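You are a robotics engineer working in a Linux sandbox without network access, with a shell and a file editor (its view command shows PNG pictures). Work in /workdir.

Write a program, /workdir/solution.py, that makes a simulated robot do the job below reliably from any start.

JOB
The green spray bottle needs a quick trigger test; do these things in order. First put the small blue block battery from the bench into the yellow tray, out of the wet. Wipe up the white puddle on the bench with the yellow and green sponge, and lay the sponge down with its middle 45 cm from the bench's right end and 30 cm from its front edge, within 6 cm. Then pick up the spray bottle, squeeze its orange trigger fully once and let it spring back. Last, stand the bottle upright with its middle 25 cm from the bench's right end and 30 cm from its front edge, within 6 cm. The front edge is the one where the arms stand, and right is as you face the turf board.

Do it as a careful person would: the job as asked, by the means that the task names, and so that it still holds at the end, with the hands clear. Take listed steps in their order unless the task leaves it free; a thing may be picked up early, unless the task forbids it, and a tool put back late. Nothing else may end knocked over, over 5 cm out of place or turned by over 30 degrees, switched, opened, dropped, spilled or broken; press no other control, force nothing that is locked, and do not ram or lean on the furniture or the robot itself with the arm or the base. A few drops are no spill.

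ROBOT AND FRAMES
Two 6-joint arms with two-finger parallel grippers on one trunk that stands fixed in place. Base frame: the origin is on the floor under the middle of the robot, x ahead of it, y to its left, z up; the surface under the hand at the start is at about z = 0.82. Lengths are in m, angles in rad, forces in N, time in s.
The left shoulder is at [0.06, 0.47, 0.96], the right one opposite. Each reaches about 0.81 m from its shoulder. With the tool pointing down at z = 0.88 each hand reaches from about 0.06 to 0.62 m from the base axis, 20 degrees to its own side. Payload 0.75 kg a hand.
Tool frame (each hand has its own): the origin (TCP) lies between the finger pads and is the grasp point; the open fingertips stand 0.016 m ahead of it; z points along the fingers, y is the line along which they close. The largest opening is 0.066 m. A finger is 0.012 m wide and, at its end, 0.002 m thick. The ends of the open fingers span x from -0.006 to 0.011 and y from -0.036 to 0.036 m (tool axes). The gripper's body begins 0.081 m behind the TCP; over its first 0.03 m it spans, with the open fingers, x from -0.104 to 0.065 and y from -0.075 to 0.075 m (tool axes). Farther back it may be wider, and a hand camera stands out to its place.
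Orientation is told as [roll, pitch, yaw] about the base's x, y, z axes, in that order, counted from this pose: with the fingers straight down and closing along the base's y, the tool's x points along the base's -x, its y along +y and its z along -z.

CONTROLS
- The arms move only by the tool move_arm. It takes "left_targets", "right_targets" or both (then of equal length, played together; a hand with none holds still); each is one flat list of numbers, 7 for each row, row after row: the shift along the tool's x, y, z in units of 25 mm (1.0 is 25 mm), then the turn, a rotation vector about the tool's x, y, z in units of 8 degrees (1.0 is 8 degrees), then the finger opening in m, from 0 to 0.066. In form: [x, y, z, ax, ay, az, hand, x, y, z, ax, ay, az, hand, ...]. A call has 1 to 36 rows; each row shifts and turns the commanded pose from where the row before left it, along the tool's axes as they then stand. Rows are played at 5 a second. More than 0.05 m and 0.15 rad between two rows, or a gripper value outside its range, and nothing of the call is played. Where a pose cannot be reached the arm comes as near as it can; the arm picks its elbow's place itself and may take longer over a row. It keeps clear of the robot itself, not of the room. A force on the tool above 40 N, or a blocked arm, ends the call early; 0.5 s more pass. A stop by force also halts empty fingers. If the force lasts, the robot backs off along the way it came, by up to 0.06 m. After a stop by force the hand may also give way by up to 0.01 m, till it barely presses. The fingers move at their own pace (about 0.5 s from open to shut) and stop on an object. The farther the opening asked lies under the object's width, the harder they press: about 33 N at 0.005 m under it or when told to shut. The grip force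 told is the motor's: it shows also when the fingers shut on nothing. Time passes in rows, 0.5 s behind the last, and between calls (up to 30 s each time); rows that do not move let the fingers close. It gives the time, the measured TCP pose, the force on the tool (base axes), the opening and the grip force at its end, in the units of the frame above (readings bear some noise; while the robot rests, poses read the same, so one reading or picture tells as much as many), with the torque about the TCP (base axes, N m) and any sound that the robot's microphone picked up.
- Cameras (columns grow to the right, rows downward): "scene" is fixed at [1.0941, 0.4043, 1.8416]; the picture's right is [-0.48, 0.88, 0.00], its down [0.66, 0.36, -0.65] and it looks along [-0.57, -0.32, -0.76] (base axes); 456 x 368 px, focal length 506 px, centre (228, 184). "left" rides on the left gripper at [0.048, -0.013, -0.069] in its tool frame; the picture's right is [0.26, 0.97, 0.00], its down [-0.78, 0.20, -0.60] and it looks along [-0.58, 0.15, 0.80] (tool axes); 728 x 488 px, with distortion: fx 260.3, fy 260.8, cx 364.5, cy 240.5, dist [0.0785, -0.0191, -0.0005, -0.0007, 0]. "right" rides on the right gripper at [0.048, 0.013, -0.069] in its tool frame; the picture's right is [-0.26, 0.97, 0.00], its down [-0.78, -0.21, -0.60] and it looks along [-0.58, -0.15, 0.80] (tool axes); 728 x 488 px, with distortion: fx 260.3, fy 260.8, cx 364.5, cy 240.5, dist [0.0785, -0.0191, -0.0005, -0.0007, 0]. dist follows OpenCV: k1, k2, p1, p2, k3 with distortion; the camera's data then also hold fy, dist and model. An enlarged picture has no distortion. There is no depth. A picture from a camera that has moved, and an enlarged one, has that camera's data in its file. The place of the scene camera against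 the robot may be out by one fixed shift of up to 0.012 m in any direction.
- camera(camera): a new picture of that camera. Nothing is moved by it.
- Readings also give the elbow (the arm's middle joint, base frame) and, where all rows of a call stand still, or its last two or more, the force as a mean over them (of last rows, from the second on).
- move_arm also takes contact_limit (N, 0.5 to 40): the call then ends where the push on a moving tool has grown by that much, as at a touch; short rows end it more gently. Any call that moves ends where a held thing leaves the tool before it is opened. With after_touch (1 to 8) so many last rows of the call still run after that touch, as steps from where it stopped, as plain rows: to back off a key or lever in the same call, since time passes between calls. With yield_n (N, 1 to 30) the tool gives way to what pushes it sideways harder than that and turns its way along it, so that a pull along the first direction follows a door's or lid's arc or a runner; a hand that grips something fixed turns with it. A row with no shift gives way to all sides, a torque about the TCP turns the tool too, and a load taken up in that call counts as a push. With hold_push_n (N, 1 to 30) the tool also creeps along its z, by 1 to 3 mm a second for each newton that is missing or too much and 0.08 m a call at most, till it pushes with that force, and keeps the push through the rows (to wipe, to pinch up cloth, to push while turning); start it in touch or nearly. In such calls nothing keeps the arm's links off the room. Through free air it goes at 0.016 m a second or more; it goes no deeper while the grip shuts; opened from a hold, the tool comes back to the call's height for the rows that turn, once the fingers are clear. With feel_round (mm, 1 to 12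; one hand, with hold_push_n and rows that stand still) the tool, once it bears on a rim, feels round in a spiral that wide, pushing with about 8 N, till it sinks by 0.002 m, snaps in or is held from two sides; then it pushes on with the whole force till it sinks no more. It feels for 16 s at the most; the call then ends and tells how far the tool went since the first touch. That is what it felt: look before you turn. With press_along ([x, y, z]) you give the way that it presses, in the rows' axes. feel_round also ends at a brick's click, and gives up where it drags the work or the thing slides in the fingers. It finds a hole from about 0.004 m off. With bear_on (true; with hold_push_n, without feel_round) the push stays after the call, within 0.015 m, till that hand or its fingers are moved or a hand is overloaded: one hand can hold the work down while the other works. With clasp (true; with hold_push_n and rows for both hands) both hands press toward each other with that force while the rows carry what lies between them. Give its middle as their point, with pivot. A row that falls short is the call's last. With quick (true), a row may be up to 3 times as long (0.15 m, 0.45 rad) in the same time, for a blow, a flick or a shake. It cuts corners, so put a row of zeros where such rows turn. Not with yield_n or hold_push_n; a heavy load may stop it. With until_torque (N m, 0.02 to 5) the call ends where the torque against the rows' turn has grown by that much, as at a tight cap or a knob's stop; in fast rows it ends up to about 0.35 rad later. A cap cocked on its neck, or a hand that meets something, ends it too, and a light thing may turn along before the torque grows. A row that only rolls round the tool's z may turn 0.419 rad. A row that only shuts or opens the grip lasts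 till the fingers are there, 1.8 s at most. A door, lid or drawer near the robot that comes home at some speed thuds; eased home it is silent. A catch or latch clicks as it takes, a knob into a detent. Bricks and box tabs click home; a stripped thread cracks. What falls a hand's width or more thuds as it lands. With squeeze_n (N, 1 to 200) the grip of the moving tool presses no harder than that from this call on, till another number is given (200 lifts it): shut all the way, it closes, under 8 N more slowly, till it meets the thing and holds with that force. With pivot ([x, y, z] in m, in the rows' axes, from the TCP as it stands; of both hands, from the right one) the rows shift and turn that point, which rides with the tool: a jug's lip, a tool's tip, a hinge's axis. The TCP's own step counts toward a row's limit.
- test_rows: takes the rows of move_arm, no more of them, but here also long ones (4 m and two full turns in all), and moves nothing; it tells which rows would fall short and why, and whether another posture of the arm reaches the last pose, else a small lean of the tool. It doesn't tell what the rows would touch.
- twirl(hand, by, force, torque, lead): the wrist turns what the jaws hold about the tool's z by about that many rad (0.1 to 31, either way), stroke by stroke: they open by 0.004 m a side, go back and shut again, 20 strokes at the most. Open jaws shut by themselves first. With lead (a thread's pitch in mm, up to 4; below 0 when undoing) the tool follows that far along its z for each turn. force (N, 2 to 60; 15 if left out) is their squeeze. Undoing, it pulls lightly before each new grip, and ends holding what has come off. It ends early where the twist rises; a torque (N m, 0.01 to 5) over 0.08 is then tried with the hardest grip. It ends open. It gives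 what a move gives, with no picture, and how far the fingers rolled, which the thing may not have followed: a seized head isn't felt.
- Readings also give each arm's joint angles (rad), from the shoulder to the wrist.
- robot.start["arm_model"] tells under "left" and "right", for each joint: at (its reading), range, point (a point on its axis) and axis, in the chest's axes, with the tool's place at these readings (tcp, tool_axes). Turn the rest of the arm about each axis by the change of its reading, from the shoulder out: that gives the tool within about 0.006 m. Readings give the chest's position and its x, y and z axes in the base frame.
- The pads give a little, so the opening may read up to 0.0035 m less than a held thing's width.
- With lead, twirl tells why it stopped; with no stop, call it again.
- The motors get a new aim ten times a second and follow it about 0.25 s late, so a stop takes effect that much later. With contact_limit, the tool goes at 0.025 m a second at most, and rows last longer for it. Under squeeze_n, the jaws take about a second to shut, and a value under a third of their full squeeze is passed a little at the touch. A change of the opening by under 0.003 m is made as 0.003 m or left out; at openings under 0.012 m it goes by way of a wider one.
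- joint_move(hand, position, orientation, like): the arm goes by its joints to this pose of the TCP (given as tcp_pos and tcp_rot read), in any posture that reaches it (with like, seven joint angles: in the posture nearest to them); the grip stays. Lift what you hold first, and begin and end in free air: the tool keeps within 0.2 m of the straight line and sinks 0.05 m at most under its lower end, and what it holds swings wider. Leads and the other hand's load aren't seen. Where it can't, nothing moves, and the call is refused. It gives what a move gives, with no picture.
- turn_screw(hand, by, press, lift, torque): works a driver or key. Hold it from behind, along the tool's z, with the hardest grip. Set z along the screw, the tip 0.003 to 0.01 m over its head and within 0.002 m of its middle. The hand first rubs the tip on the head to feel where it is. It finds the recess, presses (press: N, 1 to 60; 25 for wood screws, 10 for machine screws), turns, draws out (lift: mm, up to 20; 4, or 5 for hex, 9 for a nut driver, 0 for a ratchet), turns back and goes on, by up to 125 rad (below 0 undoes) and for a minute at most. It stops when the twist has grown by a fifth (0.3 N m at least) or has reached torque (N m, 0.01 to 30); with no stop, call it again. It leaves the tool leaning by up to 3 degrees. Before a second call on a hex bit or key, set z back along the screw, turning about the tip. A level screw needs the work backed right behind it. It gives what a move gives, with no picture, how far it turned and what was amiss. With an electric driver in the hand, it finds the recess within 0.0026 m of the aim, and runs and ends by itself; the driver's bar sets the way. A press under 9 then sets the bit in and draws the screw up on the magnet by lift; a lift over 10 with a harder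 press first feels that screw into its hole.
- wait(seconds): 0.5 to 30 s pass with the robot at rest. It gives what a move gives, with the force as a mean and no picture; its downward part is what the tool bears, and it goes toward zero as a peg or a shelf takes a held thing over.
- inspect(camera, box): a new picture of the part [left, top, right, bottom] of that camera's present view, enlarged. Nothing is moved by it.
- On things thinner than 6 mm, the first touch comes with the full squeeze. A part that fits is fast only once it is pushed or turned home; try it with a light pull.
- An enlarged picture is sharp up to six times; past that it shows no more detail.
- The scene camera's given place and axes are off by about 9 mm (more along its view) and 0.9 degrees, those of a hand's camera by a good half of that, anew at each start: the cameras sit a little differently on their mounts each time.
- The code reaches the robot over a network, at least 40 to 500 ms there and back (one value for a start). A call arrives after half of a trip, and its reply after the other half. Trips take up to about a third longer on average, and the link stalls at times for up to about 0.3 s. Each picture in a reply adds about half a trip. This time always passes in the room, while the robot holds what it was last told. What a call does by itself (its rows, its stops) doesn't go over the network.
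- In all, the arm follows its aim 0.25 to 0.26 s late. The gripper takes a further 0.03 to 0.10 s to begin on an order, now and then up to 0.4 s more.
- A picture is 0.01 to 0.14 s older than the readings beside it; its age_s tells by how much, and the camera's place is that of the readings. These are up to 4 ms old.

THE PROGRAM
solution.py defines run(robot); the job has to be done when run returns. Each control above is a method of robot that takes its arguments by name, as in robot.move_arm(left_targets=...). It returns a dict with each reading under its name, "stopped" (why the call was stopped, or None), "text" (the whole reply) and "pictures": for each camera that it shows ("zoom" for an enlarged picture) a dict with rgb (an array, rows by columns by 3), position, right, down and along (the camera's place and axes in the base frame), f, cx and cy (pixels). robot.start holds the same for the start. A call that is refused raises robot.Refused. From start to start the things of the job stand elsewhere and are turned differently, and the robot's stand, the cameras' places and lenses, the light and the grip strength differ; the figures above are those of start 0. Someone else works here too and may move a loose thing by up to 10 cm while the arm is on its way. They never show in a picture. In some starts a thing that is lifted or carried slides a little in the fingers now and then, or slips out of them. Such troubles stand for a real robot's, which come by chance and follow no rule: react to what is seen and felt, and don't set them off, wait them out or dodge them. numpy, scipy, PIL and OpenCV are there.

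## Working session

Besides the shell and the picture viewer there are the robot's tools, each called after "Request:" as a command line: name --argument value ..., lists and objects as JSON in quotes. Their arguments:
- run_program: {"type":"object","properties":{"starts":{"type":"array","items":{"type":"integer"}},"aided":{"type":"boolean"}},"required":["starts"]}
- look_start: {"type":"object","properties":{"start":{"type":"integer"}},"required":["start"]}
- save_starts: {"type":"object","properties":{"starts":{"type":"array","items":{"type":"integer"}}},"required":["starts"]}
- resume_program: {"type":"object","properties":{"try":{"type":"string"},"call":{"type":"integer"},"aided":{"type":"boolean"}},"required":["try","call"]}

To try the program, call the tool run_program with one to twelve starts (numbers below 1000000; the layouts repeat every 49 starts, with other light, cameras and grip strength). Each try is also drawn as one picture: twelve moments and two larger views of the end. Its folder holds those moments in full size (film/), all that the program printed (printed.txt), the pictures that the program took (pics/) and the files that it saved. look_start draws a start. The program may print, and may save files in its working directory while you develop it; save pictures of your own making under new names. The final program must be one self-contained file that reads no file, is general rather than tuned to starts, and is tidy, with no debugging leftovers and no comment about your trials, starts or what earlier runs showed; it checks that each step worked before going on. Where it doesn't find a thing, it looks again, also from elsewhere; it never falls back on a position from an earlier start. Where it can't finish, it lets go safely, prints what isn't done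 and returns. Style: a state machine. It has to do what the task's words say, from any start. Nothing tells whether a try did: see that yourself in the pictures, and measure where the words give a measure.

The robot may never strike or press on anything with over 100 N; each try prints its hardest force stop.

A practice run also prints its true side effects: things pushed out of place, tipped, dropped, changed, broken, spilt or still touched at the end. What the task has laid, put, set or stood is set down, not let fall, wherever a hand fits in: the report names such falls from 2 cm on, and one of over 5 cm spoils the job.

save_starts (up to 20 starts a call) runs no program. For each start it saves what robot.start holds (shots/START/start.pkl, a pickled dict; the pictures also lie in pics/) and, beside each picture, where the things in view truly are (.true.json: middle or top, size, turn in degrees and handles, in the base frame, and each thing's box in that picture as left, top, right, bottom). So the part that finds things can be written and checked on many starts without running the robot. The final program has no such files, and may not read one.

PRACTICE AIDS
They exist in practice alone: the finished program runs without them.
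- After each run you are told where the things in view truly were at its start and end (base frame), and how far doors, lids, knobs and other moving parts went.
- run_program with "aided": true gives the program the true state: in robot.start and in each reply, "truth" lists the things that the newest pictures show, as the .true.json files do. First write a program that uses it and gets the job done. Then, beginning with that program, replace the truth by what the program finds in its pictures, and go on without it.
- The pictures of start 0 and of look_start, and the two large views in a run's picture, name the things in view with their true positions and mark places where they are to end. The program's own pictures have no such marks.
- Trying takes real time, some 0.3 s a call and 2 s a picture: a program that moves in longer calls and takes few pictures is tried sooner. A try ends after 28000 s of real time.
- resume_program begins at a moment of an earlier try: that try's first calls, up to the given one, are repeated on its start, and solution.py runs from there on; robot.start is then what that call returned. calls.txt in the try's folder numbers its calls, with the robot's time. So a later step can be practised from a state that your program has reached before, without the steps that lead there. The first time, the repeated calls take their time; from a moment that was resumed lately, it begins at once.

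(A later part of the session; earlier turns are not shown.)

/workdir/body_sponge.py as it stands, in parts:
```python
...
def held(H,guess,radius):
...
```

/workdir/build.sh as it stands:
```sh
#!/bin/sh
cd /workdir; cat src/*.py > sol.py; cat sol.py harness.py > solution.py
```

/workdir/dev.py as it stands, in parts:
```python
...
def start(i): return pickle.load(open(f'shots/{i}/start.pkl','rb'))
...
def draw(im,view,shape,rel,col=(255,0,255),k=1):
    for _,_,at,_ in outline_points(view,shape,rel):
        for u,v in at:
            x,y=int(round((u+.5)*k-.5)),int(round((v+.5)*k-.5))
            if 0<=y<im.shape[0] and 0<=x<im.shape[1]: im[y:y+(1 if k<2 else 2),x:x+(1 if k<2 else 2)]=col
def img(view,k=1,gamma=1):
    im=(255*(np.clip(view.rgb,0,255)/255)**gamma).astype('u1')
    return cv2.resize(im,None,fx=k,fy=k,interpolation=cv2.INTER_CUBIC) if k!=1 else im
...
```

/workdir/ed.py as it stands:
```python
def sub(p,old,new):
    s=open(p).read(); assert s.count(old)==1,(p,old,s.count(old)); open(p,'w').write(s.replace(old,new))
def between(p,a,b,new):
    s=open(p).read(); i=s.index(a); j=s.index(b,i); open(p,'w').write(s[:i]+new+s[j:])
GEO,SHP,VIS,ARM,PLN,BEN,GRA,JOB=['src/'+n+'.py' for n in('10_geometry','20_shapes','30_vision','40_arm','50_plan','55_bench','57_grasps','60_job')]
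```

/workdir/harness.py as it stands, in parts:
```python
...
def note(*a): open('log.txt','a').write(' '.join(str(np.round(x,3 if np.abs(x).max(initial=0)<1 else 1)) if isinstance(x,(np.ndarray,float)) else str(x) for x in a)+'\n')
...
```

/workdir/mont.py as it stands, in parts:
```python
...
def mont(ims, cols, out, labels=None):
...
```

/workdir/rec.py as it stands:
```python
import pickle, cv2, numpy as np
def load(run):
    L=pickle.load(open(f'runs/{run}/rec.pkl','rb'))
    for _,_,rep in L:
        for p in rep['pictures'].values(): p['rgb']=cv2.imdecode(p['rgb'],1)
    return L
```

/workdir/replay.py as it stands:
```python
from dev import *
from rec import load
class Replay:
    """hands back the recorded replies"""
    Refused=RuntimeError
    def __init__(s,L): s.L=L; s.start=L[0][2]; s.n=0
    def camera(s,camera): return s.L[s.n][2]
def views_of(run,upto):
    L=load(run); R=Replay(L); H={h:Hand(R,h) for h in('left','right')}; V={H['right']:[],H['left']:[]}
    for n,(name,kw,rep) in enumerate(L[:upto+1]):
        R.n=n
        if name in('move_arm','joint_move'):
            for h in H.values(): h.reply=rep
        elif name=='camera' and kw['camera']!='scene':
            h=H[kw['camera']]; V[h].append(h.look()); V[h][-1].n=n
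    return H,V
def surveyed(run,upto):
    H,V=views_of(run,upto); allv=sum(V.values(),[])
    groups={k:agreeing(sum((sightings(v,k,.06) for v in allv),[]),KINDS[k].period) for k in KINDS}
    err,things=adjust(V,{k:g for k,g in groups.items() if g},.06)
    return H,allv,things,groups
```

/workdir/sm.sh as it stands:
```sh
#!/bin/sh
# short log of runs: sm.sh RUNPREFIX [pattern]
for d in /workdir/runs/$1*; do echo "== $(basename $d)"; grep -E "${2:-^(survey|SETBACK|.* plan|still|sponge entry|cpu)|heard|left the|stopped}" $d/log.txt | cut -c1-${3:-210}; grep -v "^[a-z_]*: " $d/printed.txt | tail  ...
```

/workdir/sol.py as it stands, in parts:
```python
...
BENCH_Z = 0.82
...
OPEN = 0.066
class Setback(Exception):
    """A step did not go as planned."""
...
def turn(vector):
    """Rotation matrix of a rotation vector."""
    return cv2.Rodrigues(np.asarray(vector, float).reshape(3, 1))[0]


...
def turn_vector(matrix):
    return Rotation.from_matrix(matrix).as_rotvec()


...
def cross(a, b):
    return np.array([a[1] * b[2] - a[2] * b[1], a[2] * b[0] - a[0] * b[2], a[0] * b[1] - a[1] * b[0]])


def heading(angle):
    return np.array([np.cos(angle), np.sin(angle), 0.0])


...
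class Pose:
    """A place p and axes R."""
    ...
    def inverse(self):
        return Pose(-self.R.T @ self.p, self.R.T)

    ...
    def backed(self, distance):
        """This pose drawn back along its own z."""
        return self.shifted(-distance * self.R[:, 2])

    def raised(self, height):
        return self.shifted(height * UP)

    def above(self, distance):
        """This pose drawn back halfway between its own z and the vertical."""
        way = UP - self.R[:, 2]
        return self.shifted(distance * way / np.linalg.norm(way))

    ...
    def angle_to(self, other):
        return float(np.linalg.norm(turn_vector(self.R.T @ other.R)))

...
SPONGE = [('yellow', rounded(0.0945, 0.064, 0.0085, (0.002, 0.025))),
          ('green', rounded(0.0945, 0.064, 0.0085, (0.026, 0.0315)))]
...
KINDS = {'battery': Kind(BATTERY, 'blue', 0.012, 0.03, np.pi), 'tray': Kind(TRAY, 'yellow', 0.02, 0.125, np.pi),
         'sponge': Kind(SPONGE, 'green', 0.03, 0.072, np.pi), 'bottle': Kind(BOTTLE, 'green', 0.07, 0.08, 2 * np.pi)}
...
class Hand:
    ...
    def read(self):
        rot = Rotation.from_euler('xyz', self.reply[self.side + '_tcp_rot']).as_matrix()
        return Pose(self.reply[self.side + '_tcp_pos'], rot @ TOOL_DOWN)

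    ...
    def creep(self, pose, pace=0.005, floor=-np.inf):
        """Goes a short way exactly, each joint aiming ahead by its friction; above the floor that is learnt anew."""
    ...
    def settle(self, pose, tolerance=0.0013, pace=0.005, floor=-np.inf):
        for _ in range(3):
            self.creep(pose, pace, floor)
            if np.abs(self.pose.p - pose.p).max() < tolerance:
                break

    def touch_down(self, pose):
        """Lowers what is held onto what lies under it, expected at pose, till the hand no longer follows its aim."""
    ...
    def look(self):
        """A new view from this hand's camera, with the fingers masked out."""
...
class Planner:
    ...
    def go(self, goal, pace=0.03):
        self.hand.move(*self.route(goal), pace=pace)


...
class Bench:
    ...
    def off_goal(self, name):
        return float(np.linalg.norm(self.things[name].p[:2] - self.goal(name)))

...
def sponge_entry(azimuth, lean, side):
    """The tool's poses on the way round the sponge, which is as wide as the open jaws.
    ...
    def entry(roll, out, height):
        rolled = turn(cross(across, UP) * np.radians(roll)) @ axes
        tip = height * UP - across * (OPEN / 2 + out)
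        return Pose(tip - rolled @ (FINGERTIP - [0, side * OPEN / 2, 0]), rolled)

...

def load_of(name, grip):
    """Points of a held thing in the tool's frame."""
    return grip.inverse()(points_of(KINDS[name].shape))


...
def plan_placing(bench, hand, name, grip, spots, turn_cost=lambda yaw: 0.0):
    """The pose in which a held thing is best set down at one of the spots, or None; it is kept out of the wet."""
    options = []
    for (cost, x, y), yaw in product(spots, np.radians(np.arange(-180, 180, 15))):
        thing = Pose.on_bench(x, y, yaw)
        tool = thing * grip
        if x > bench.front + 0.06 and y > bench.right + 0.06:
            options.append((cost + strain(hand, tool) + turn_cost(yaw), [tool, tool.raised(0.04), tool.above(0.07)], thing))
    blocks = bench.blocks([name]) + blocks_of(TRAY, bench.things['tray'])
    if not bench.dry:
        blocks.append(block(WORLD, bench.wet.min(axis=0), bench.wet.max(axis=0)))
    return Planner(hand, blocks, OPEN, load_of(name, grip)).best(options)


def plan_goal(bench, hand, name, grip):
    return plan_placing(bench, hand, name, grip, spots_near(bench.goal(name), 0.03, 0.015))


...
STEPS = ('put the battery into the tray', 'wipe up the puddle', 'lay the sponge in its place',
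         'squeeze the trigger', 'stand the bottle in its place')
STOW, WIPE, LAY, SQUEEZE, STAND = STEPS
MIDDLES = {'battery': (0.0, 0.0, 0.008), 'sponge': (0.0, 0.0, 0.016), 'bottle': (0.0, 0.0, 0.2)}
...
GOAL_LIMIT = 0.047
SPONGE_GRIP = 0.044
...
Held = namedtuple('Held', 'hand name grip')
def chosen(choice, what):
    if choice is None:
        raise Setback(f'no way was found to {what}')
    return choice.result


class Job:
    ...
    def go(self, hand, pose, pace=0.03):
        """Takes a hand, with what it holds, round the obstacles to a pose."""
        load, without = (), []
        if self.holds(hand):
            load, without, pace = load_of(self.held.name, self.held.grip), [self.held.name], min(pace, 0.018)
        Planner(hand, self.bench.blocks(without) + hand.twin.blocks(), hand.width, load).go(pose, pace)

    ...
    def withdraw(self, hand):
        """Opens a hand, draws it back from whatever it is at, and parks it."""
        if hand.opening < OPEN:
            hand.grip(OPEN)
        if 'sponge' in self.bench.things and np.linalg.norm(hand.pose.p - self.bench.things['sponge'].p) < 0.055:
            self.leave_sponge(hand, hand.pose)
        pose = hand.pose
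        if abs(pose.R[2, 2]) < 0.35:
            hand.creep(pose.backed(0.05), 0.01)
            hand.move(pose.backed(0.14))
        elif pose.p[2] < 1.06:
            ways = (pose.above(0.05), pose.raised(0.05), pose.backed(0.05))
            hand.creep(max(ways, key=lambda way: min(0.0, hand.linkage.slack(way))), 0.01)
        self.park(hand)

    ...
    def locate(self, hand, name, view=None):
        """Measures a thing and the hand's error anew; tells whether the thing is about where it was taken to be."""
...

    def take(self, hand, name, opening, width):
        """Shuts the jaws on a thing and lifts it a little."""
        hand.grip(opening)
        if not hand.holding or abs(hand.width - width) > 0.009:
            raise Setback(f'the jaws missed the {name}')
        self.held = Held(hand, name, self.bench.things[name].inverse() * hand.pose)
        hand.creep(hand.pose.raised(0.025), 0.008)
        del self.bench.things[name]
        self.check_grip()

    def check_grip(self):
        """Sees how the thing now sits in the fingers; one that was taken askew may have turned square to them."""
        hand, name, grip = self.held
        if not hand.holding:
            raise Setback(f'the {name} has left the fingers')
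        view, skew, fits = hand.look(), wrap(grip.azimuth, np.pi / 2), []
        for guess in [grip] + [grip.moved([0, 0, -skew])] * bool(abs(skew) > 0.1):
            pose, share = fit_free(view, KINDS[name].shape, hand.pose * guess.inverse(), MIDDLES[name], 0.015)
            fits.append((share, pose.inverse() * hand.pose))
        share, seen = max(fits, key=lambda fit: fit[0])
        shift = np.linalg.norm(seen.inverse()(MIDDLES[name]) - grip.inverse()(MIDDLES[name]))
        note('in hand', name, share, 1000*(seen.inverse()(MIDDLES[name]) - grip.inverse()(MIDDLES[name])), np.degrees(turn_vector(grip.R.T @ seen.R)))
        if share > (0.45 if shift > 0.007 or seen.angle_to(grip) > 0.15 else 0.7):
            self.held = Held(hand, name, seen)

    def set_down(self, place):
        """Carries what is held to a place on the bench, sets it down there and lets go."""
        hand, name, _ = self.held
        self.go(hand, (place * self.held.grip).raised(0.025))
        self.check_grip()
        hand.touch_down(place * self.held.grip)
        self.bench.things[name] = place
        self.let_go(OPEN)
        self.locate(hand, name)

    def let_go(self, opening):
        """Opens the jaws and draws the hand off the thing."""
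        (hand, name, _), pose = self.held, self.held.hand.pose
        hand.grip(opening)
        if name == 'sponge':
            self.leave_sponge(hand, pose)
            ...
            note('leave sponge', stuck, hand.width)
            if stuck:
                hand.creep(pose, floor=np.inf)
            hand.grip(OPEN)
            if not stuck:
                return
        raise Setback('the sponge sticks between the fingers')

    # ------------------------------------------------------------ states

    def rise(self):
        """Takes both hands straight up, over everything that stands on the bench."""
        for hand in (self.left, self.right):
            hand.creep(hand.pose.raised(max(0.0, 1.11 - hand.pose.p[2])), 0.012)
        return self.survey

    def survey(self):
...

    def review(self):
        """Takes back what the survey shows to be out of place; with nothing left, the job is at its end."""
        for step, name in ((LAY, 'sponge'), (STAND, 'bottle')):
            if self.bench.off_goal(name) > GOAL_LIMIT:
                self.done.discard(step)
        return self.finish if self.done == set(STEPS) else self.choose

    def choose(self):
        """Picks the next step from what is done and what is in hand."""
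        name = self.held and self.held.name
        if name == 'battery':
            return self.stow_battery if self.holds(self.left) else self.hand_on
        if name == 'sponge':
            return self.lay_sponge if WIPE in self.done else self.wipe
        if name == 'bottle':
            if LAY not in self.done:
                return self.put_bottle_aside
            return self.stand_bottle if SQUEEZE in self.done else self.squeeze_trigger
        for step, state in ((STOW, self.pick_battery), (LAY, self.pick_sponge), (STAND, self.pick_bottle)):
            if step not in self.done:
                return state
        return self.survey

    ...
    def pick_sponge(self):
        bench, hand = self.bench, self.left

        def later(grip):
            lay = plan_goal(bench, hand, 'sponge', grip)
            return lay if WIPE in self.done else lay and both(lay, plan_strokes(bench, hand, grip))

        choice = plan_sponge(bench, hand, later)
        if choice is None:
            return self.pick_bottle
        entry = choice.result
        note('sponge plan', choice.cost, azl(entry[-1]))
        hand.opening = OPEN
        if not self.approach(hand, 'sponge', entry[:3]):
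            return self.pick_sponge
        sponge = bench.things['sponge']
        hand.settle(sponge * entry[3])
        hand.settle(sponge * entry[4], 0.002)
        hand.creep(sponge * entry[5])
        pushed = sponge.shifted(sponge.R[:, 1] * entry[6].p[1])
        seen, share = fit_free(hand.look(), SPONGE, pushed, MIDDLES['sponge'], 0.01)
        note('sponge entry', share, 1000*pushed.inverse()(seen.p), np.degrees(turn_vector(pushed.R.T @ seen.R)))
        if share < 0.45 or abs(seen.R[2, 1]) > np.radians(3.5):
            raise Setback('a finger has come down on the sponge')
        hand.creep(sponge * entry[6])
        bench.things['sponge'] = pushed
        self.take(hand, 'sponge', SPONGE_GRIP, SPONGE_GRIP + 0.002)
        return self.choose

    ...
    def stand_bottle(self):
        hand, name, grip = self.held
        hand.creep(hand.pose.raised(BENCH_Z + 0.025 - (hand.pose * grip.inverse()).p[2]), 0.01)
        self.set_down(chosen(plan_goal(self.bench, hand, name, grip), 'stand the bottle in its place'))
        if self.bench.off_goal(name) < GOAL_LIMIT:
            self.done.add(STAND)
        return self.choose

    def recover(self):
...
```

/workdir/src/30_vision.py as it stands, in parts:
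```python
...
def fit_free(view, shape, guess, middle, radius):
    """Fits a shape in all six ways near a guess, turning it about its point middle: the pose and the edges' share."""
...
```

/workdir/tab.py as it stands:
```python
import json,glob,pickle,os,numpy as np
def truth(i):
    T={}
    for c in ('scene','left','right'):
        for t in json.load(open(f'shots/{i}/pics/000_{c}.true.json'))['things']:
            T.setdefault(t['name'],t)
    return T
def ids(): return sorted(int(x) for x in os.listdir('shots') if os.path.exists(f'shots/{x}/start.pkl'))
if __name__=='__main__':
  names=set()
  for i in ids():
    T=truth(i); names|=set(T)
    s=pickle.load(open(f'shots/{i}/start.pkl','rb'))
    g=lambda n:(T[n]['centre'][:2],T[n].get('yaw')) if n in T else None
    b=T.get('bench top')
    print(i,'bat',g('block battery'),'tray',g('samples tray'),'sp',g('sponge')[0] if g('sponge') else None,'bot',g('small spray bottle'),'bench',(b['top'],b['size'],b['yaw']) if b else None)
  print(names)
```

```bash
cd /workdir; grep -B8 -A3 -m1 "SETBACK" runs/021_start114/log.txt | cut -c1-220; grep "^survey" runs/021_start114/log.txt | cut -c1-100; grep -B10 -A3 -m1 "SETBACK" runs/021_start116/log.txt | cut -c1-220;  grep "^survey" runs/021_start116/log.txt | cut -c1-160; grep -B4 -A1 -m1 "SETBACK" runs/021_start117/log.txt | cut -c1-220; ./sm.sh 021 "^(still|pressed)" | grep -E "^(==|still|pressed)" | tr '\n' ' ' | sed 's/==/\n/g'
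```

```text
  #22 42.9 l 3  [0.5183, 0.107, 0.8432] F [-12.0, 5.1, 2.5] w 0.05 0.0 
  #23 44.4 l 3  [0.516, 0.1077, 0.8391] F [-1.5, 2.2, 3.5] w 0.05 0.0 
  #24 46.1 l 3  [0.5158, 0.1073, 0.8383] F [2.9, 0.1, 5.9] w 0.025 33.0 
  #25 48.2 l 6  [0.5164, 0.1062, 0.8579] F [-0.3, -0.6, -9.5] w 0.025 33.1 
  #26 camera {'camera': 'left'}
in hand battery 0.925 [ 0.5 -1.2 -0.9] [-0.773  0.175  0.051]
tray plan 23.1 [-0.009 -0.001  0.023] az-89 ln30
  #27 53.5 l 16  [0.532, 0.2187, 0.9514] F [6.9, -6.0, 4.0] w 0.0 23.2 ['stopped in row 16 (left hand): the held thing left the tool; the commanded pose is now the measured one']
SETBACK stow_battery the left arm stopped in row 16 (left hand): the held thing left the tool; the commanded pose is now the measured one
  #28 55.3 l 3  [0.5314, 0.2198, 0.9503] F [-4.2, 4.4, -1.9] w 0.066 0.0 
  #29 57.8 l 8  [0.5188, 0.217, 0.9997] F [2.2, -0.1, -8.1] w 0.066 0.1 
  #30 60.9 l 11  [0.2703, 0.3998, 1.1167] F [8.6, -4.8, 6.7] w 0.066 0.1 
survey {'battery': [0.523, 0.107, 83.116], 'tray': [0.598, 0.239, 100.326], 'sponge': [0.303, 0.201,
survey {'battery': [0.503, 0.192, 74.621], 'tray': [0.599, 0.237, 100.829], 'sponge': [0.305, 0.2, 1
survey {'tray': [0.598, 0.237, 100.406], 'sponge': [0.54, 0.042, 134.406], 'bottle': [0.54, -0.15, 2
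  #111 camera {'camera': 'right'}
locate bottle [ 0.249 -0.144] moved [-1.1  1.5] 0.862 score 10.2 err [ 0.1 -0.1  2.6] [ 1.2 -0.2  2.7]
  #112 178.1 r 5  [0.2428, -0.1657, 1.0585] F [-0.4, -0.2, 5.6] w 0.066 0.0 
  #113 camera {'camera': 'right'}
locate bottle [ 0.248 -0.144] moved [-0.815  0.607] 0.285 score 12.5 err [ 0.1 -0.1  3.2] [ 0.8 -0.1  2.7]
  #114 181.0 r 9  [0.2483, -0.1475, 1.0273] F [0.4, -0.1, 6.9] w 0.066 0.2 
  #115 182.3 r 3  [0.2476, -0.1475, 1.0282] F [8.2, 9.8, 1.8] w 0.066 0.0 
  #116 183.6 r 3  [0.2465, -0.1475, 1.0307] F [3.8, 5.5, -2.6] w 0.066 0.0 
  #117 185.1 r 3  [0.2467, -0.1471, 1.0314] F [-0.3, 0.9, -2.8] w 0.024 33.7 
  #118 186.9 r 6  [0.2469, -0.1469, 1.0544] F [1.6, 1.0, -10.7] w 0.025 0.7 
SETBACK pick_bottle the bottle has left the fingers
  #119 189.3 r 3  [0.247, -0.1473, 1.0545] F [-2.0, -4.0, -3.4] w 0.066 0.1 
  #120 191.3 r 7  [0.2447, -0.1577, 1.1035] F [0.9, 2.5, -8.7] w 0.066 0.2 
  #121 194.2 r 11  [0.2727, -0.3971, 1.1104] F [6.4, 2.5, 0.1] w 0.066 0.1 
survey {'battery': [0.536, -0.007, -173.067], 'tray': [0.489, 0.316, 148.985], 'sponge': [0.304, 0.124, 74.863]} [3, 4, 3, 0] 0.194 -0.402 False [[0.0004, 1.6, 
survey {'battery': [0.536, -0.009, -172.929], 'tray': [0.49, 0.316, 148.809], 'sponge': [0.303, 0.124, 74.662], 'bottle': [0.25, -0.146, 72.875]} [4, 5, 4, 1] 0
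survey {'tray': [0.489, 0.315, 148.503], 'sponge': [0.499, 0.054, 136.411]} [3, 5, 0] 0.194 -0.402 (738, [0.335, 0.001]) [[0.0016, 1.6, 0.5, 3.0, True], [0.0048
survey {'tray': [0.49, 0.315, 148.482], 'sponge': [0.499, 0.053, 136.156], 'bottle': [0.245, -0.154, 72.76]} [4, 6, 1] 0.194 -0.402 (738, [0.335, 0.001]) [[0.00
survey {'tray': [0.487, 0.315, 148.516], 'sponge': [0.497, 0.053, 136.511], 'bottle': [0.49, -0.158, 29.34]} [3, 5, 4] 0.194 -0.402 (738, [0.335, 0.001]) [[0.00
  #22 31.3 l 4  [0.6055, 0.085, 0.8454] F [-13.9, 12.9, 3.6] w 0.05 0.1 
  #23 32.5 l 3  [0.6058, 0.0862, 0.8435] F [-0.6, 1.6, 3.5] w 0.05 0.0 
  #24 33.8 l 3  [0.6053, 0.087, 0.8419] F [-9.5, 9.6, 3.5] w 0.025 32.6 
  #25 36.0 l 6  [0.6056, 0.0862, 0.863] F [-4.6, 4.1, -1.1] w 0.0 25.8 ['stopped in row 6 (left hand): the held thing left the tool; the commanded pose is now the measured one']
SETBACK pick_battery the left arm stopped in row 6 (left hand): the held thing left the tool; the commanded pose is now the measured one
  #26 37.6 l 3  [0.6062, 0.0867, 0.8634] F [6.2, -6.2, 0.4] w 0.066 0.1 

 021_start106 pressed -0.001 still wet 0 1.0 
 021_start107 pressed -0.01 still wet 0 1.0 
 021_start109 pressed -0.017 still wet 0 1.0 
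 021_start110 pressed 0.004 still wet 0 1.0 
 021_start113 pressed -0.007 still wet 0 1.0 
 021_start114 pressed -0.003 still wet 0 1.0 
 021_start115 pressed -0.002 still wet 0 1.0 
 021_start116 pressed -0.004 still wet 0 1.0 
 021_start117 pressed 0.004 still wet 0 1.0 
 021_start118 pressed -0.011 still wet 0 1.0 
 021_start119 pressed -0.01 still wet 30 1.0 pressed -0.009 still wet 0 1.0 
 021_start120 pressed -0.004 still wet 0 1.0 
```

```bash
cd /workdir; grep -n "leave sponge" runs/021_start119/log.txt | tr '\n' ' '; sed -n '/#173 /,/#200 /p' runs/021_start119/log.txt | cut -c1-110 | head -24; python3 - <<'E'
from tab import *
import numpy as np
print({tuple(truth(i)['sponge']['size']) for i in ids() if 'sponge' in truth(i)}.__len__(), truth(0)['sponge'])
E
grep -c "leave sponge True" runs/02*/log.txt | grep -v ":0"; ls runs/021_start119/film; grep -E "^(sponge entry|in hand sponge|sponge plan)" runs/021_start119/log.txt
```

```text
176:leave sponge True 0.045 181:leave sponge True 0.043 187:leave sponge True 0.044 192:leave sponge True 0.043 199:leave sponge True 0.043 205:leave sponge True 0.044 211:leave sponge True 0.043 217:leave sponge True 0.043 224:leave sponge True 0.044 230:leave sponge True 0.045 236:leave sponge True 0.043 241:leave sponge False 0.044 296:leave sponge False 0.044   #173 331.2 l 9  [0.6009, 0.1074, 0.8896] F [3.4, -1.5, -7.3] w 0.066 0.0 
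  #174 332.9 l 3  [0.6, 0.1061, 0.8914] F [9.9, -8.7, -5.6] w 0.044 0.1 
leave sponge False 0.044
  #175 334.6 l 3  [0.6006, 0.1061, 0.8926] F [4.9, -3.2, -5.7] w 0.066 0.0 
  #176 336.8 l 7  [0.5874, 0.1127, 0.9422] F [21.9, -14.6, -1.6] w 0.066 0.2 
  #177 340.9 l 16  [0.2733, 0.4017, 1.118] F [8.2, -3.8, 5.5] w 0.066 0.1 
  #178 342.0 l 0 {'hand': 'left', 'position': [0.27244059295058853, 0.4021340431492306, 1.1174666579646446], '
  #179 343.1 r 0 {'hand': 'right', 'position': [0.26752639014114443, -0.402364169055645, 1.1155655773038393], 
  #180 345.0 r 5  [0.2469, -0.3388, 1.0974] F [-7.2, -5.7, -9.6] w 0.066 0.0 
  #181 camera {'camera': 'right'}
  #182 348.2 r 8  [0.4457, -0.2096, 1.0812] F [-16.0, -10.0, -9.2] w 0.066 0.0 
  #183 camera {'camera': 'right'}
  #184 351.1 r 6  [0.3184, -0.1271, 1.0709] F [12.4, 15.2, 6.7] w 0.066 0.0 
  #185 camera {'camera': 'right'}
  #186 354.8 r 10  [0.2705, -0.3995, 1.1115] F [10.7, 4.7, 8.2] w 0.066 0.1 
  #187 357.1 l 7  [0.2631, 0.2081, 1.0966] F [-7.4, 10.3, -10.0] w 0.066 0.0 
  #188 camera {'camera': 'left'}
  #189 360.2 l 7  [0.4486, 0.2832, 1.0815] F [-14.3, 6.7, -7.3] w 0.066 0.1 
  #190 camera {'camera': 'left'}
survey {'tray': [0.651, 0.389, 79.743], 'sponge': [0.601, 0.095, -6.346], 'bottle': [0.406, -0.112, -7.957]} [
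sponge plan 29.4 az-0 ln40
  #191 363.8 l 9  [0.5548, 0.0932, 0.9352] F [-15.9, 17.3, -1.9] w 0.066 0.1 
  #192 camera {'camera': 'left'}
locate sponge [0.596 0.085] moved [ -4.9 -10.1] -0.678 score 12.0 err [-3.  -2.6 -5.7] [-2.4  1.9 -0.6]
runs/021_start119/log.txt:11
runs/021_start120/log.txt:1
00_0s.png
01_25s.png
02_53s.png
03_85s.png
04_107s.png
05_138s.png
06_173s.png
07_215s.png
08_268s.png
09_351s.png
10_435s.png
11_509s.png
sponge plan 7.8 az180 ln30
sponge entry 0.858 [ 0.3  4.5 -0.1] [ 0.2 -0.5  1.1]
in hand sponge 0.676 [5.1 1.4 7.3] [ 7.3 -0.1 -6.6]
in hand sponge 0.622 [-0.007  0.324  0.255] [ 0.605  0.1   -0.112]
in hand sponge 0.5 [-0.8 -0.  -1.3] [-2.7 -3.3  2.9]
in hand sponge 0.567 [0.123 0.333 0.495] [ 0.442 -0.189 -0.213]
in hand sponge 0.546 [0.172 0.365 0.632] [ 0.515 -0.485 -0.705]
in hand sponge 0.519 [0.08  0.292 0.259] [ 0.78  -0.353 -0.127]
sponge plan 29.4 az-0 ln40
sponge entry 0.686 [-0.5 -3.1 -0.8] [ 0.132  0.442 -0.415]
in hand sponge 0.474 [ 3.5 -2.7  3.6] [ 3.8  0.6 -6. ]
in hand sponge 0.489 [ 3.5 -2.9  3.6] [ 3.6  0.9 -6.7]Traceback (most recent call last):
  File "<stdin>", line 3, in <module>
KeyError: 'size'
```

```bash
cd /workdir; grep -B1 "^in hand sponge" runs/021_start119/log.txt | grep camera | head -3;  grep -B1 "^in hand sponge" runs/021_start118/log.txt | grep camera | head -2; grep -B1 "^in hand sponge" runs/021_start109/log.txt | head -6; python3 -c "
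from tab import *
print(truth(0)['sponge'])"; cat > t33.py <<'E'
from replay import *
import re
ims=[]
for run in sys.argv[1:]:
    log=open(f'runs/{run}/log.txt').read().split('\n')
    k=[i for i,l in enumerate(log) if l.startswith('in hand sponge')][0]; n=int(re.search(r'#(\d+)',log[k-1]).group(1))
    az,ln=map(float,re.search(r'az(\S+) ln(\S+)',[l for l in log[:k] if l.startswith('sponge plan')][-1]).groups())
    H,V=views_of(run,n); v=V[H['left']][-1]
    g=sponge_entry(np.radians(az),np.radians(ln),1)[-1]; g.p[1]=0
    guess=v.tool*g.inverse()
    seen,share=fit_free(v,SPONGE,guess,MIDDLES['sponge'],.015); print(run,share,1000*guess.inverse()(seen(MIDDLES['sponge']))-[0,0,16],np.degrees(turn_vector(guess.R.T@seen.R)))
    im=img(v,gamma=.7); draw(im,v,SPONGE,v.camera.inverse()*guess,(255,255,0)); draw(im,v,SPONGE,v.camera.inverse()*seen); ims.append(im[:330,100:])
mont(ims,2,'v/z.png')
E
python3 t33.py 021_start119 021_start118 021_start109 021_start106
```

```text
  #54 camera {'camera': 'left'}
  #56 camera {'camera': 'left'}
  #79 camera {'camera': 'left'}
  #102 camera {'camera': 'left'}
  #104 camera {'camera': 'left'}
  #53 camera {'camera': 'left'}
in hand sponge 0.749 [7.3 0.4 3.3] [ 1.4  0.6 -1. ]
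--
  #55 camera {'camera': 'left'}
in hand sponge 0.675 [-0.154  0.107 -0.134] [ 0.821 -0.208  0.368]
--
{'name': 'sponge', 'centre': [0.423, 0.25, 0.836], 'corners': [[0.461, 0.212, 0.823], [0.444, 0.3, 0.823], [0.385, 0.288, 0.837], [0.402, 0.2, 0.849]], 'top_z': 0.852, 'box': [290, 222, 335, 259]}
021_start119 0.6725352112676056 [  1.6853  -0.2401 -10.1142] [-9.468  -0.2265 -1.8165]
021_start118 0.28434504792332266 [ 2.8528  2.0902 -3.2118] [-3.2535 -1.0539  2.3522]
021_start109 0.7521367521367521 [ 5.6344  0.0958 -9.5316] [-2.1197  0.1923 -0.3176]
021_start106 0.5876623376623377 [ 0.3107  0.7144 -4.0231] [-2.6846  1.156  -0.2674]
```

View /workdir/v/z.png

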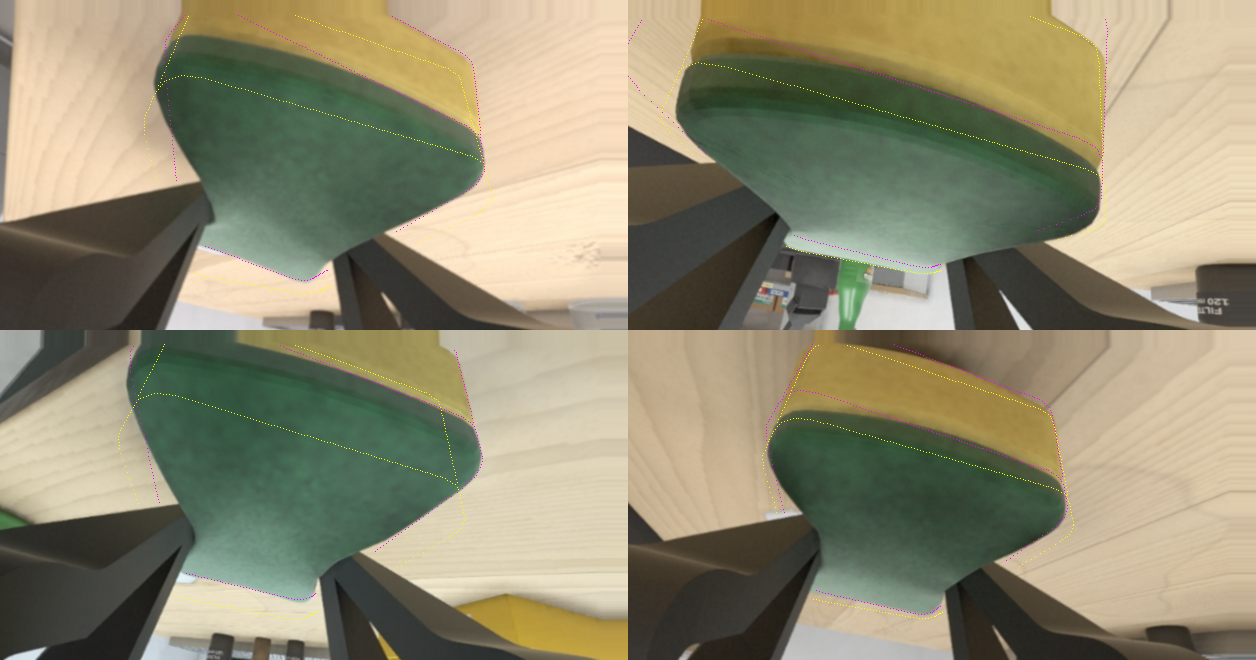

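```bash
cd /workdir; sed -n '/^sponge entry/,/^still/p' runs/021_start109/log.txt | cut -c1-100 | grep -v camera | head -34;  sed -n '/^sponge entry/,/^pressed/p' runs/021_start119/log.txt | cut -c1-100 | grep -v camera | head -18; grep -E "^stroke" runs/021_start119/log.txt | head -14 | tr '\n' ' '
```

```text
sponge entry 0.85 [ 2.2  4.3 -0.7] [ 0.3 -1.1  1. ]
  #50 68.1 l 6  [0.28, 0.1511, 0.8535] F [3.5, -11.3, -3.6] w 0.066 0.1 
  #51 69.5 l 3  [0.2804, 0.1515, 0.854] F [5.5, -8.5, 0.0] w 0.045 5.0 
  #52 71.2 l 6  [0.2792, 0.1538, 0.8752] F [-0.2, 0.4, -10.3] w 0.045 4.0 
in hand sponge 0.749 [7.3 0.4 3.3] [ 1.4  0.6 -1. ]
wipe plan 15.8 100.0 [[0.471, 0.017], [0.354, -0.003], [0.37, -0.019], [0.389, -0.021], [0.407, -0.0
  #54 74.7 l 13  [0.4719, 0.019, 0.8762] F [-16.2, 14.2, 0.1] w 0.045 4.0 
in hand sponge 0.675 [-0.154  0.107 -0.134] [ 0.821 -0.208  0.368]
  #56 76.0 l 3  [0.4743, 0.0117, 0.8806] F [-5.0, 3.4, 2.5] w 0.045 4.0 
  #57 77.2 l 3  [0.4768, 0.0157, 0.8787] F [-1.4, 0.9, 2.7] w 0.045 4.0 
  #58 78.3 l 3  [0.4733, 0.0136, 0.8753] F [1.0, -0.7, 4.2] w 0.045 4.4 
  #59 79.9 l 5  [0.4747, 0.0145, 0.8685] F [3.1, -3.5, 6.1] w 0.045 3.9 
  #60 81.5 l 5  [0.4754, 0.0155, 0.8613] F [4.0, -3.0, 5.5] w 0.045 4.2 
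  #61 83.0 l 5  [0.4736, 0.0139, 0.8542] F [-1.0, 2.1, 3.9] w 0.045 4.3 
  #62 84.6 l 5  [0.4738, 0.0137, 0.8477] F [2.2, -0.5, 5.9] w 0.045 4.1 
  #63 86.1 l 5  [0.4742, 0.0132, 0.8445] F [1.5, -1.5, 6.8] w 0.045 4.5 
  #64 86.9 l 1  [0.4738, 0.0135, 0.844] F [-3.8, 3.3, 3.2] w 0.045 5.2 
pressed -0.017
  #65 88.6 l 6  [0.4485, 0.0088, 0.8462] F [16.8, -14.7, -3.1] w 0.045 4.3 
stroke [ 3.8 -1.   2.2]
  #66 90.6 l 7  [0.4193, 0.0034, 0.8461] F [16.1, -14.2, -2.7] w 0.045 4.8 
stroke [ 4.  -1.2  2.1]
  #67 92.5 l 7  [0.3922, -0.0012, 0.8464] F [13.0, -13.6, -3.7] w 0.045 4.6 
stroke [ 6.3 -0.7  2.4]
  #68 94.5 l 7  [0.3626, -0.0066, 0.846] F [12.5, -12.7, -3.0] w 0.045 4.7 
stroke [ 6.  -0.9  2. ]
  #69 96.0 l 5  [0.3746, -0.0186, 0.8412] F [-13.1, 17.3, 6.9] w 0.045 4.8 
stroke [ 1.7  3.1 -2.8]
  #70 97.6 l 5  [0.3895, -0.0239, 0.8418] F [-14.8, 14.9, 5.7] w 0.045 5.0 
stroke [-2.6 -0.3 -2.2]
  #71 99.2 l 5  [0.4059, -0.0187, 0.842] F [-15.5, 12.3, 5.6] w 0.045 5.3 
stroke [-4.2 -3.1 -2. ]
  #72 100.9 l 6  [0.4209, 0.0019, 0.8456] F [10.0, -15.0, -4.2] w 0.045 4.6 
stroke [ 1.  -3.5  1.6]
sponge entry 0.858 [ 0.3  4.5 -0.1] [ 0.2 -0.5  1.1]
  #50 87.4 l 6  [0.3669, 0.1726, 0.8471] F [-12.2, 6.5, 4.6] w 0.066 0.0 
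  #51 89.2 l 3  [0.3681, 0.1725, 0.8478] F [-3.5, 0.4, 0.2] w 0.044 5.7 ['stopped in row 2 (left han
  #52 90.5 l 2  [0.3691, 0.1737, 0.8476] F [-5.1, 1.4, 3.5] w 0.044 5.8 
  #53 92.6 l 6  [0.3701, 0.1748, 0.8735] F [-0.8, -0.6, -11.2] w 0.043 4.7 
in hand sponge 0.676 [5.1 1.4 7.3] [ 7.3 -0.1 -6.6]
wipe plan 0.001 130.0 [[0.506, 0.114], [0.41, 0.034], [0.434, 0.026], [0.454, 0.035], [0.459, 0.054]
  #55 96.0 l 9  [0.5081, 0.1192, 0.8832] F [-16.6, 10.0, 0.1] w 0.043 4.7 
in hand sponge 0.622 [-0.007  0.324  0.255] [ 0.605  0.1   -0.112]
  #57 98.3 l 4  [0.5135, 0.1215, 0.8736] F [-11.0, 5.8, 3.1] w 0.043 4.6 
  #58 99.9 l 3  [0.5125, 0.122, 0.8697] F [-3.9, 3.6, 2.9] w 0.043 4.9 
  #59 101.8 l 5  [0.511, 0.1196, 0.8628] F [3.7, -2.2, 5.6] w 0.043 5.0 
  #60 103.4 l 4  [0.5107, 0.1197, 0.8562] F [4.1, -2.0, 5.7] w 0.043 4.3 
  #61 105.3 l 5  [0.5114, 0.1191, 0.8501] F [3.8, -1.5, 6.3] w 0.044 5.7 
  #62 107.2 l 5  [0.5119, 0.1183, 0.8466] F [2.4, -1.1, 9.0] w 0.044 5.4 
  #63 108.3 l 1  [0.5113, 0.1184, 0.8462] F [-1.4, 1.0, 4.4] w 0.044 6.0 
pressed -0.01
sponge entry 0.686 [-0.5 -3.1 -0.8] [ 0.132  0.442 -0.415]
stroke [6.  2.8 1.9] stroke [5.4 3.  2.4] stroke [9.1 5.2 0.5] stroke [5.9 2.6 3.1] stroke [-0.248 -0.874 -0.1  ] stroke [-3.3 -4.3  0.3] stroke [ 0.7 -4.2  2.5] stroke [ 0.5 -3.3  2.8] stroke [ 3.7 -0.   3.1] stroke [5.8 1.9 2.9] stroke [ 7.5  5.7 -0.1] stroke [ 7.9  5.6 -0.4] stroke [-2.8 -4.7  0. ] stroke [-2.5 -5.4 -0.3] 
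```

```bash
cd /workdir; cat > e4.py <<'E'
from ed import *
between(JOB,"    def take(self","    # ------------------------------------------------------------ states",'''    def take(self, hand, name, opening, width):
        """Shuts the jaws on a thing and lifts it a little."""
        hand.grip(opening)
        if not hand.holding or abs(hand.width - width) > 0.009:
            raise Setback(f'the jaws missed the {name}')
        grip = self.bench.things[name].inverse() * hand.pose
        self.held = Held(hand, name, grip if name == 'battery' else squared(grip))
        hand.creep(hand.pose.raised(0.025), 0.008)
        del self.bench.things[name]
        self.check_grip()

    def check_grip(self):
        """Sees how the thing now sits in the fingers; the sponge, squashed out of shape, is only felt."""
        hand, name, grip = self.held
        if not hand.holding:
            raise Setback(f'the {name} has left the fingers')
        if name == 'sponge':
            return
        view, fits = hand.look(), []
        for guess in [grip] if grip.angle_to(squared(grip)) < 0.1 else [grip, squared(grip)]:
            pose, share = fit_free(view, KINDS[name].shape, hand.pose * guess.inverse(), MIDDLES[name], 0.015)
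            fits.append((share, pose.inverse() * hand.pose))
        share, seen = max(fits, key=lambda fit: fit[0])
        shift = np.linalg.norm(seen.inverse()(MIDDLES[name]) - grip.inverse()(MIDDLES[name]))
        note('in hand', name, share, 1000*(seen.inverse()(MIDDLES[name]) - grip.inverse()(MIDDLES[name])), np.degrees(turn_vector(grip.R.T @ seen.R)))
        if share > (0.5 if shift > 0.007 or seen.angle_to(grip) > 0.15 else 0.7):
            self.held = Held(hand, name, seen)

    def set_down(self, place):
        """Carries what is held to a place on the bench, sets it down there, lets go and sees where it is."""
        hand, name, _ = self.held
        self.go(hand, (place * self.held.grip).raised(0.025))
        self.check_grip()
        hand.touch_down(place * self.held.grip)
        self.bench.things[name] = place
        self.let_go(OPEN)
        self.locate(hand, name)

    def let_go(self, opening):
        """Opens the jaws and draws the hand off the thing, so that the camera sees it."""
        hand, name, _ = self.held
        hand.grip(opening)
        self.held = None
        if name == 'sponge':
            self.leave_sponge(hand)
        elif name == 'battery':
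            hand.creep(hand.pose.raised(0.045), 0.012)
        hand.creep(hand.pose.backed(0.065), 0.012)

    def leave_sponge(self, hand):
        """Lifts the open jaws off the sponge. If they are askew it sticks: they shut over it to feel for that."""
        pose = start = hand.pose
        for roll in np.radians([4, -4, 8, -8, 0]):
            hand.creep(pose.raised(0.034))
            hand.grip(SPONGE_GRIP)
            stuck = hand.holding
            note('leave sponge', stuck, hand.width)
            if stuck:
                pose = Pose(start.p, turn(roll * heading(start.azimuth)) @ start.R)
                hand.creep(pose, floor=np.inf)
            hand.grip(OPEN)
            if not stuck:
                return
        raise Setback('the sponge sticks between the fingers')

''')
sub(JOB,"self.leave_sponge(hand, hand.pose)","self.leave_sponge(hand)")
sub(JOB,"        hand.creep(sponge * entry[6])\n","        hand.settle(sponge * entry[6], 0.003)\n")
sub(GRA,"def load_of(name, grip):",'''def squared(grip):
    """A grip after the jaws have turned the thing till its sides lie flat on them."""
    across = grip.R[:, 1]
    nearest = np.argmax(np.abs(across))
    return Pose(grip.p, turn(cross(across, np.sign(across[nearest]) * np.eye(3)[nearest])) @ grip.R)


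def load_of(name, grip):''')
sub(GRA,"[tool, tool.raised(0.04), tool.above(0.07)], thing))","[tool, tool.raised(0.04), tool.raised(0.02).backed(0.06)], thing))")
between(JOB,"    def review(self):","    def choose(self):",'''    def review(self):
        """Goes by the survey as to what lies in its place; with nothing left to do, the job is at its end."""
        for before, step, name in ((WIPE, LAY, 'sponge'), (SQUEEZE, STAND, 'bottle')):
            self.done.discard(step)
            if before in self.done and self.bench.off_goal(name) < GOAL_LIMIT:
                self.done.add(step)
        return self.finish if self.done == set(STEPS) else self.choose

''')
sub(JOB,"""        hand.creep(hand.pose.raised(BENCH_Z + 0.025 - (hand.pose * grip.inverse()).p[2]), 0.01)
        self.set_down(chosen(plan_goal(self.bench, hand, name, grip), 'stand the bottle in its place'))
""","""        hand.creep(hand.pose.raised(BENCH_Z + 0.025 - (hand.pose * grip.inverse()).p[2]), 0.01)
        choice = plan_goal(self.bench, hand, name, grip)
        if choice is None:
            return self.put_bottle_aside
        self.set_down(choice.result)
""")
E
python3 e4.py; ./build.sh; timeout 560 python3 t16.py 2>&1 | grep -E "NONE|FAIL|Error" | cut -c1-200
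```

```text
(no output)
```

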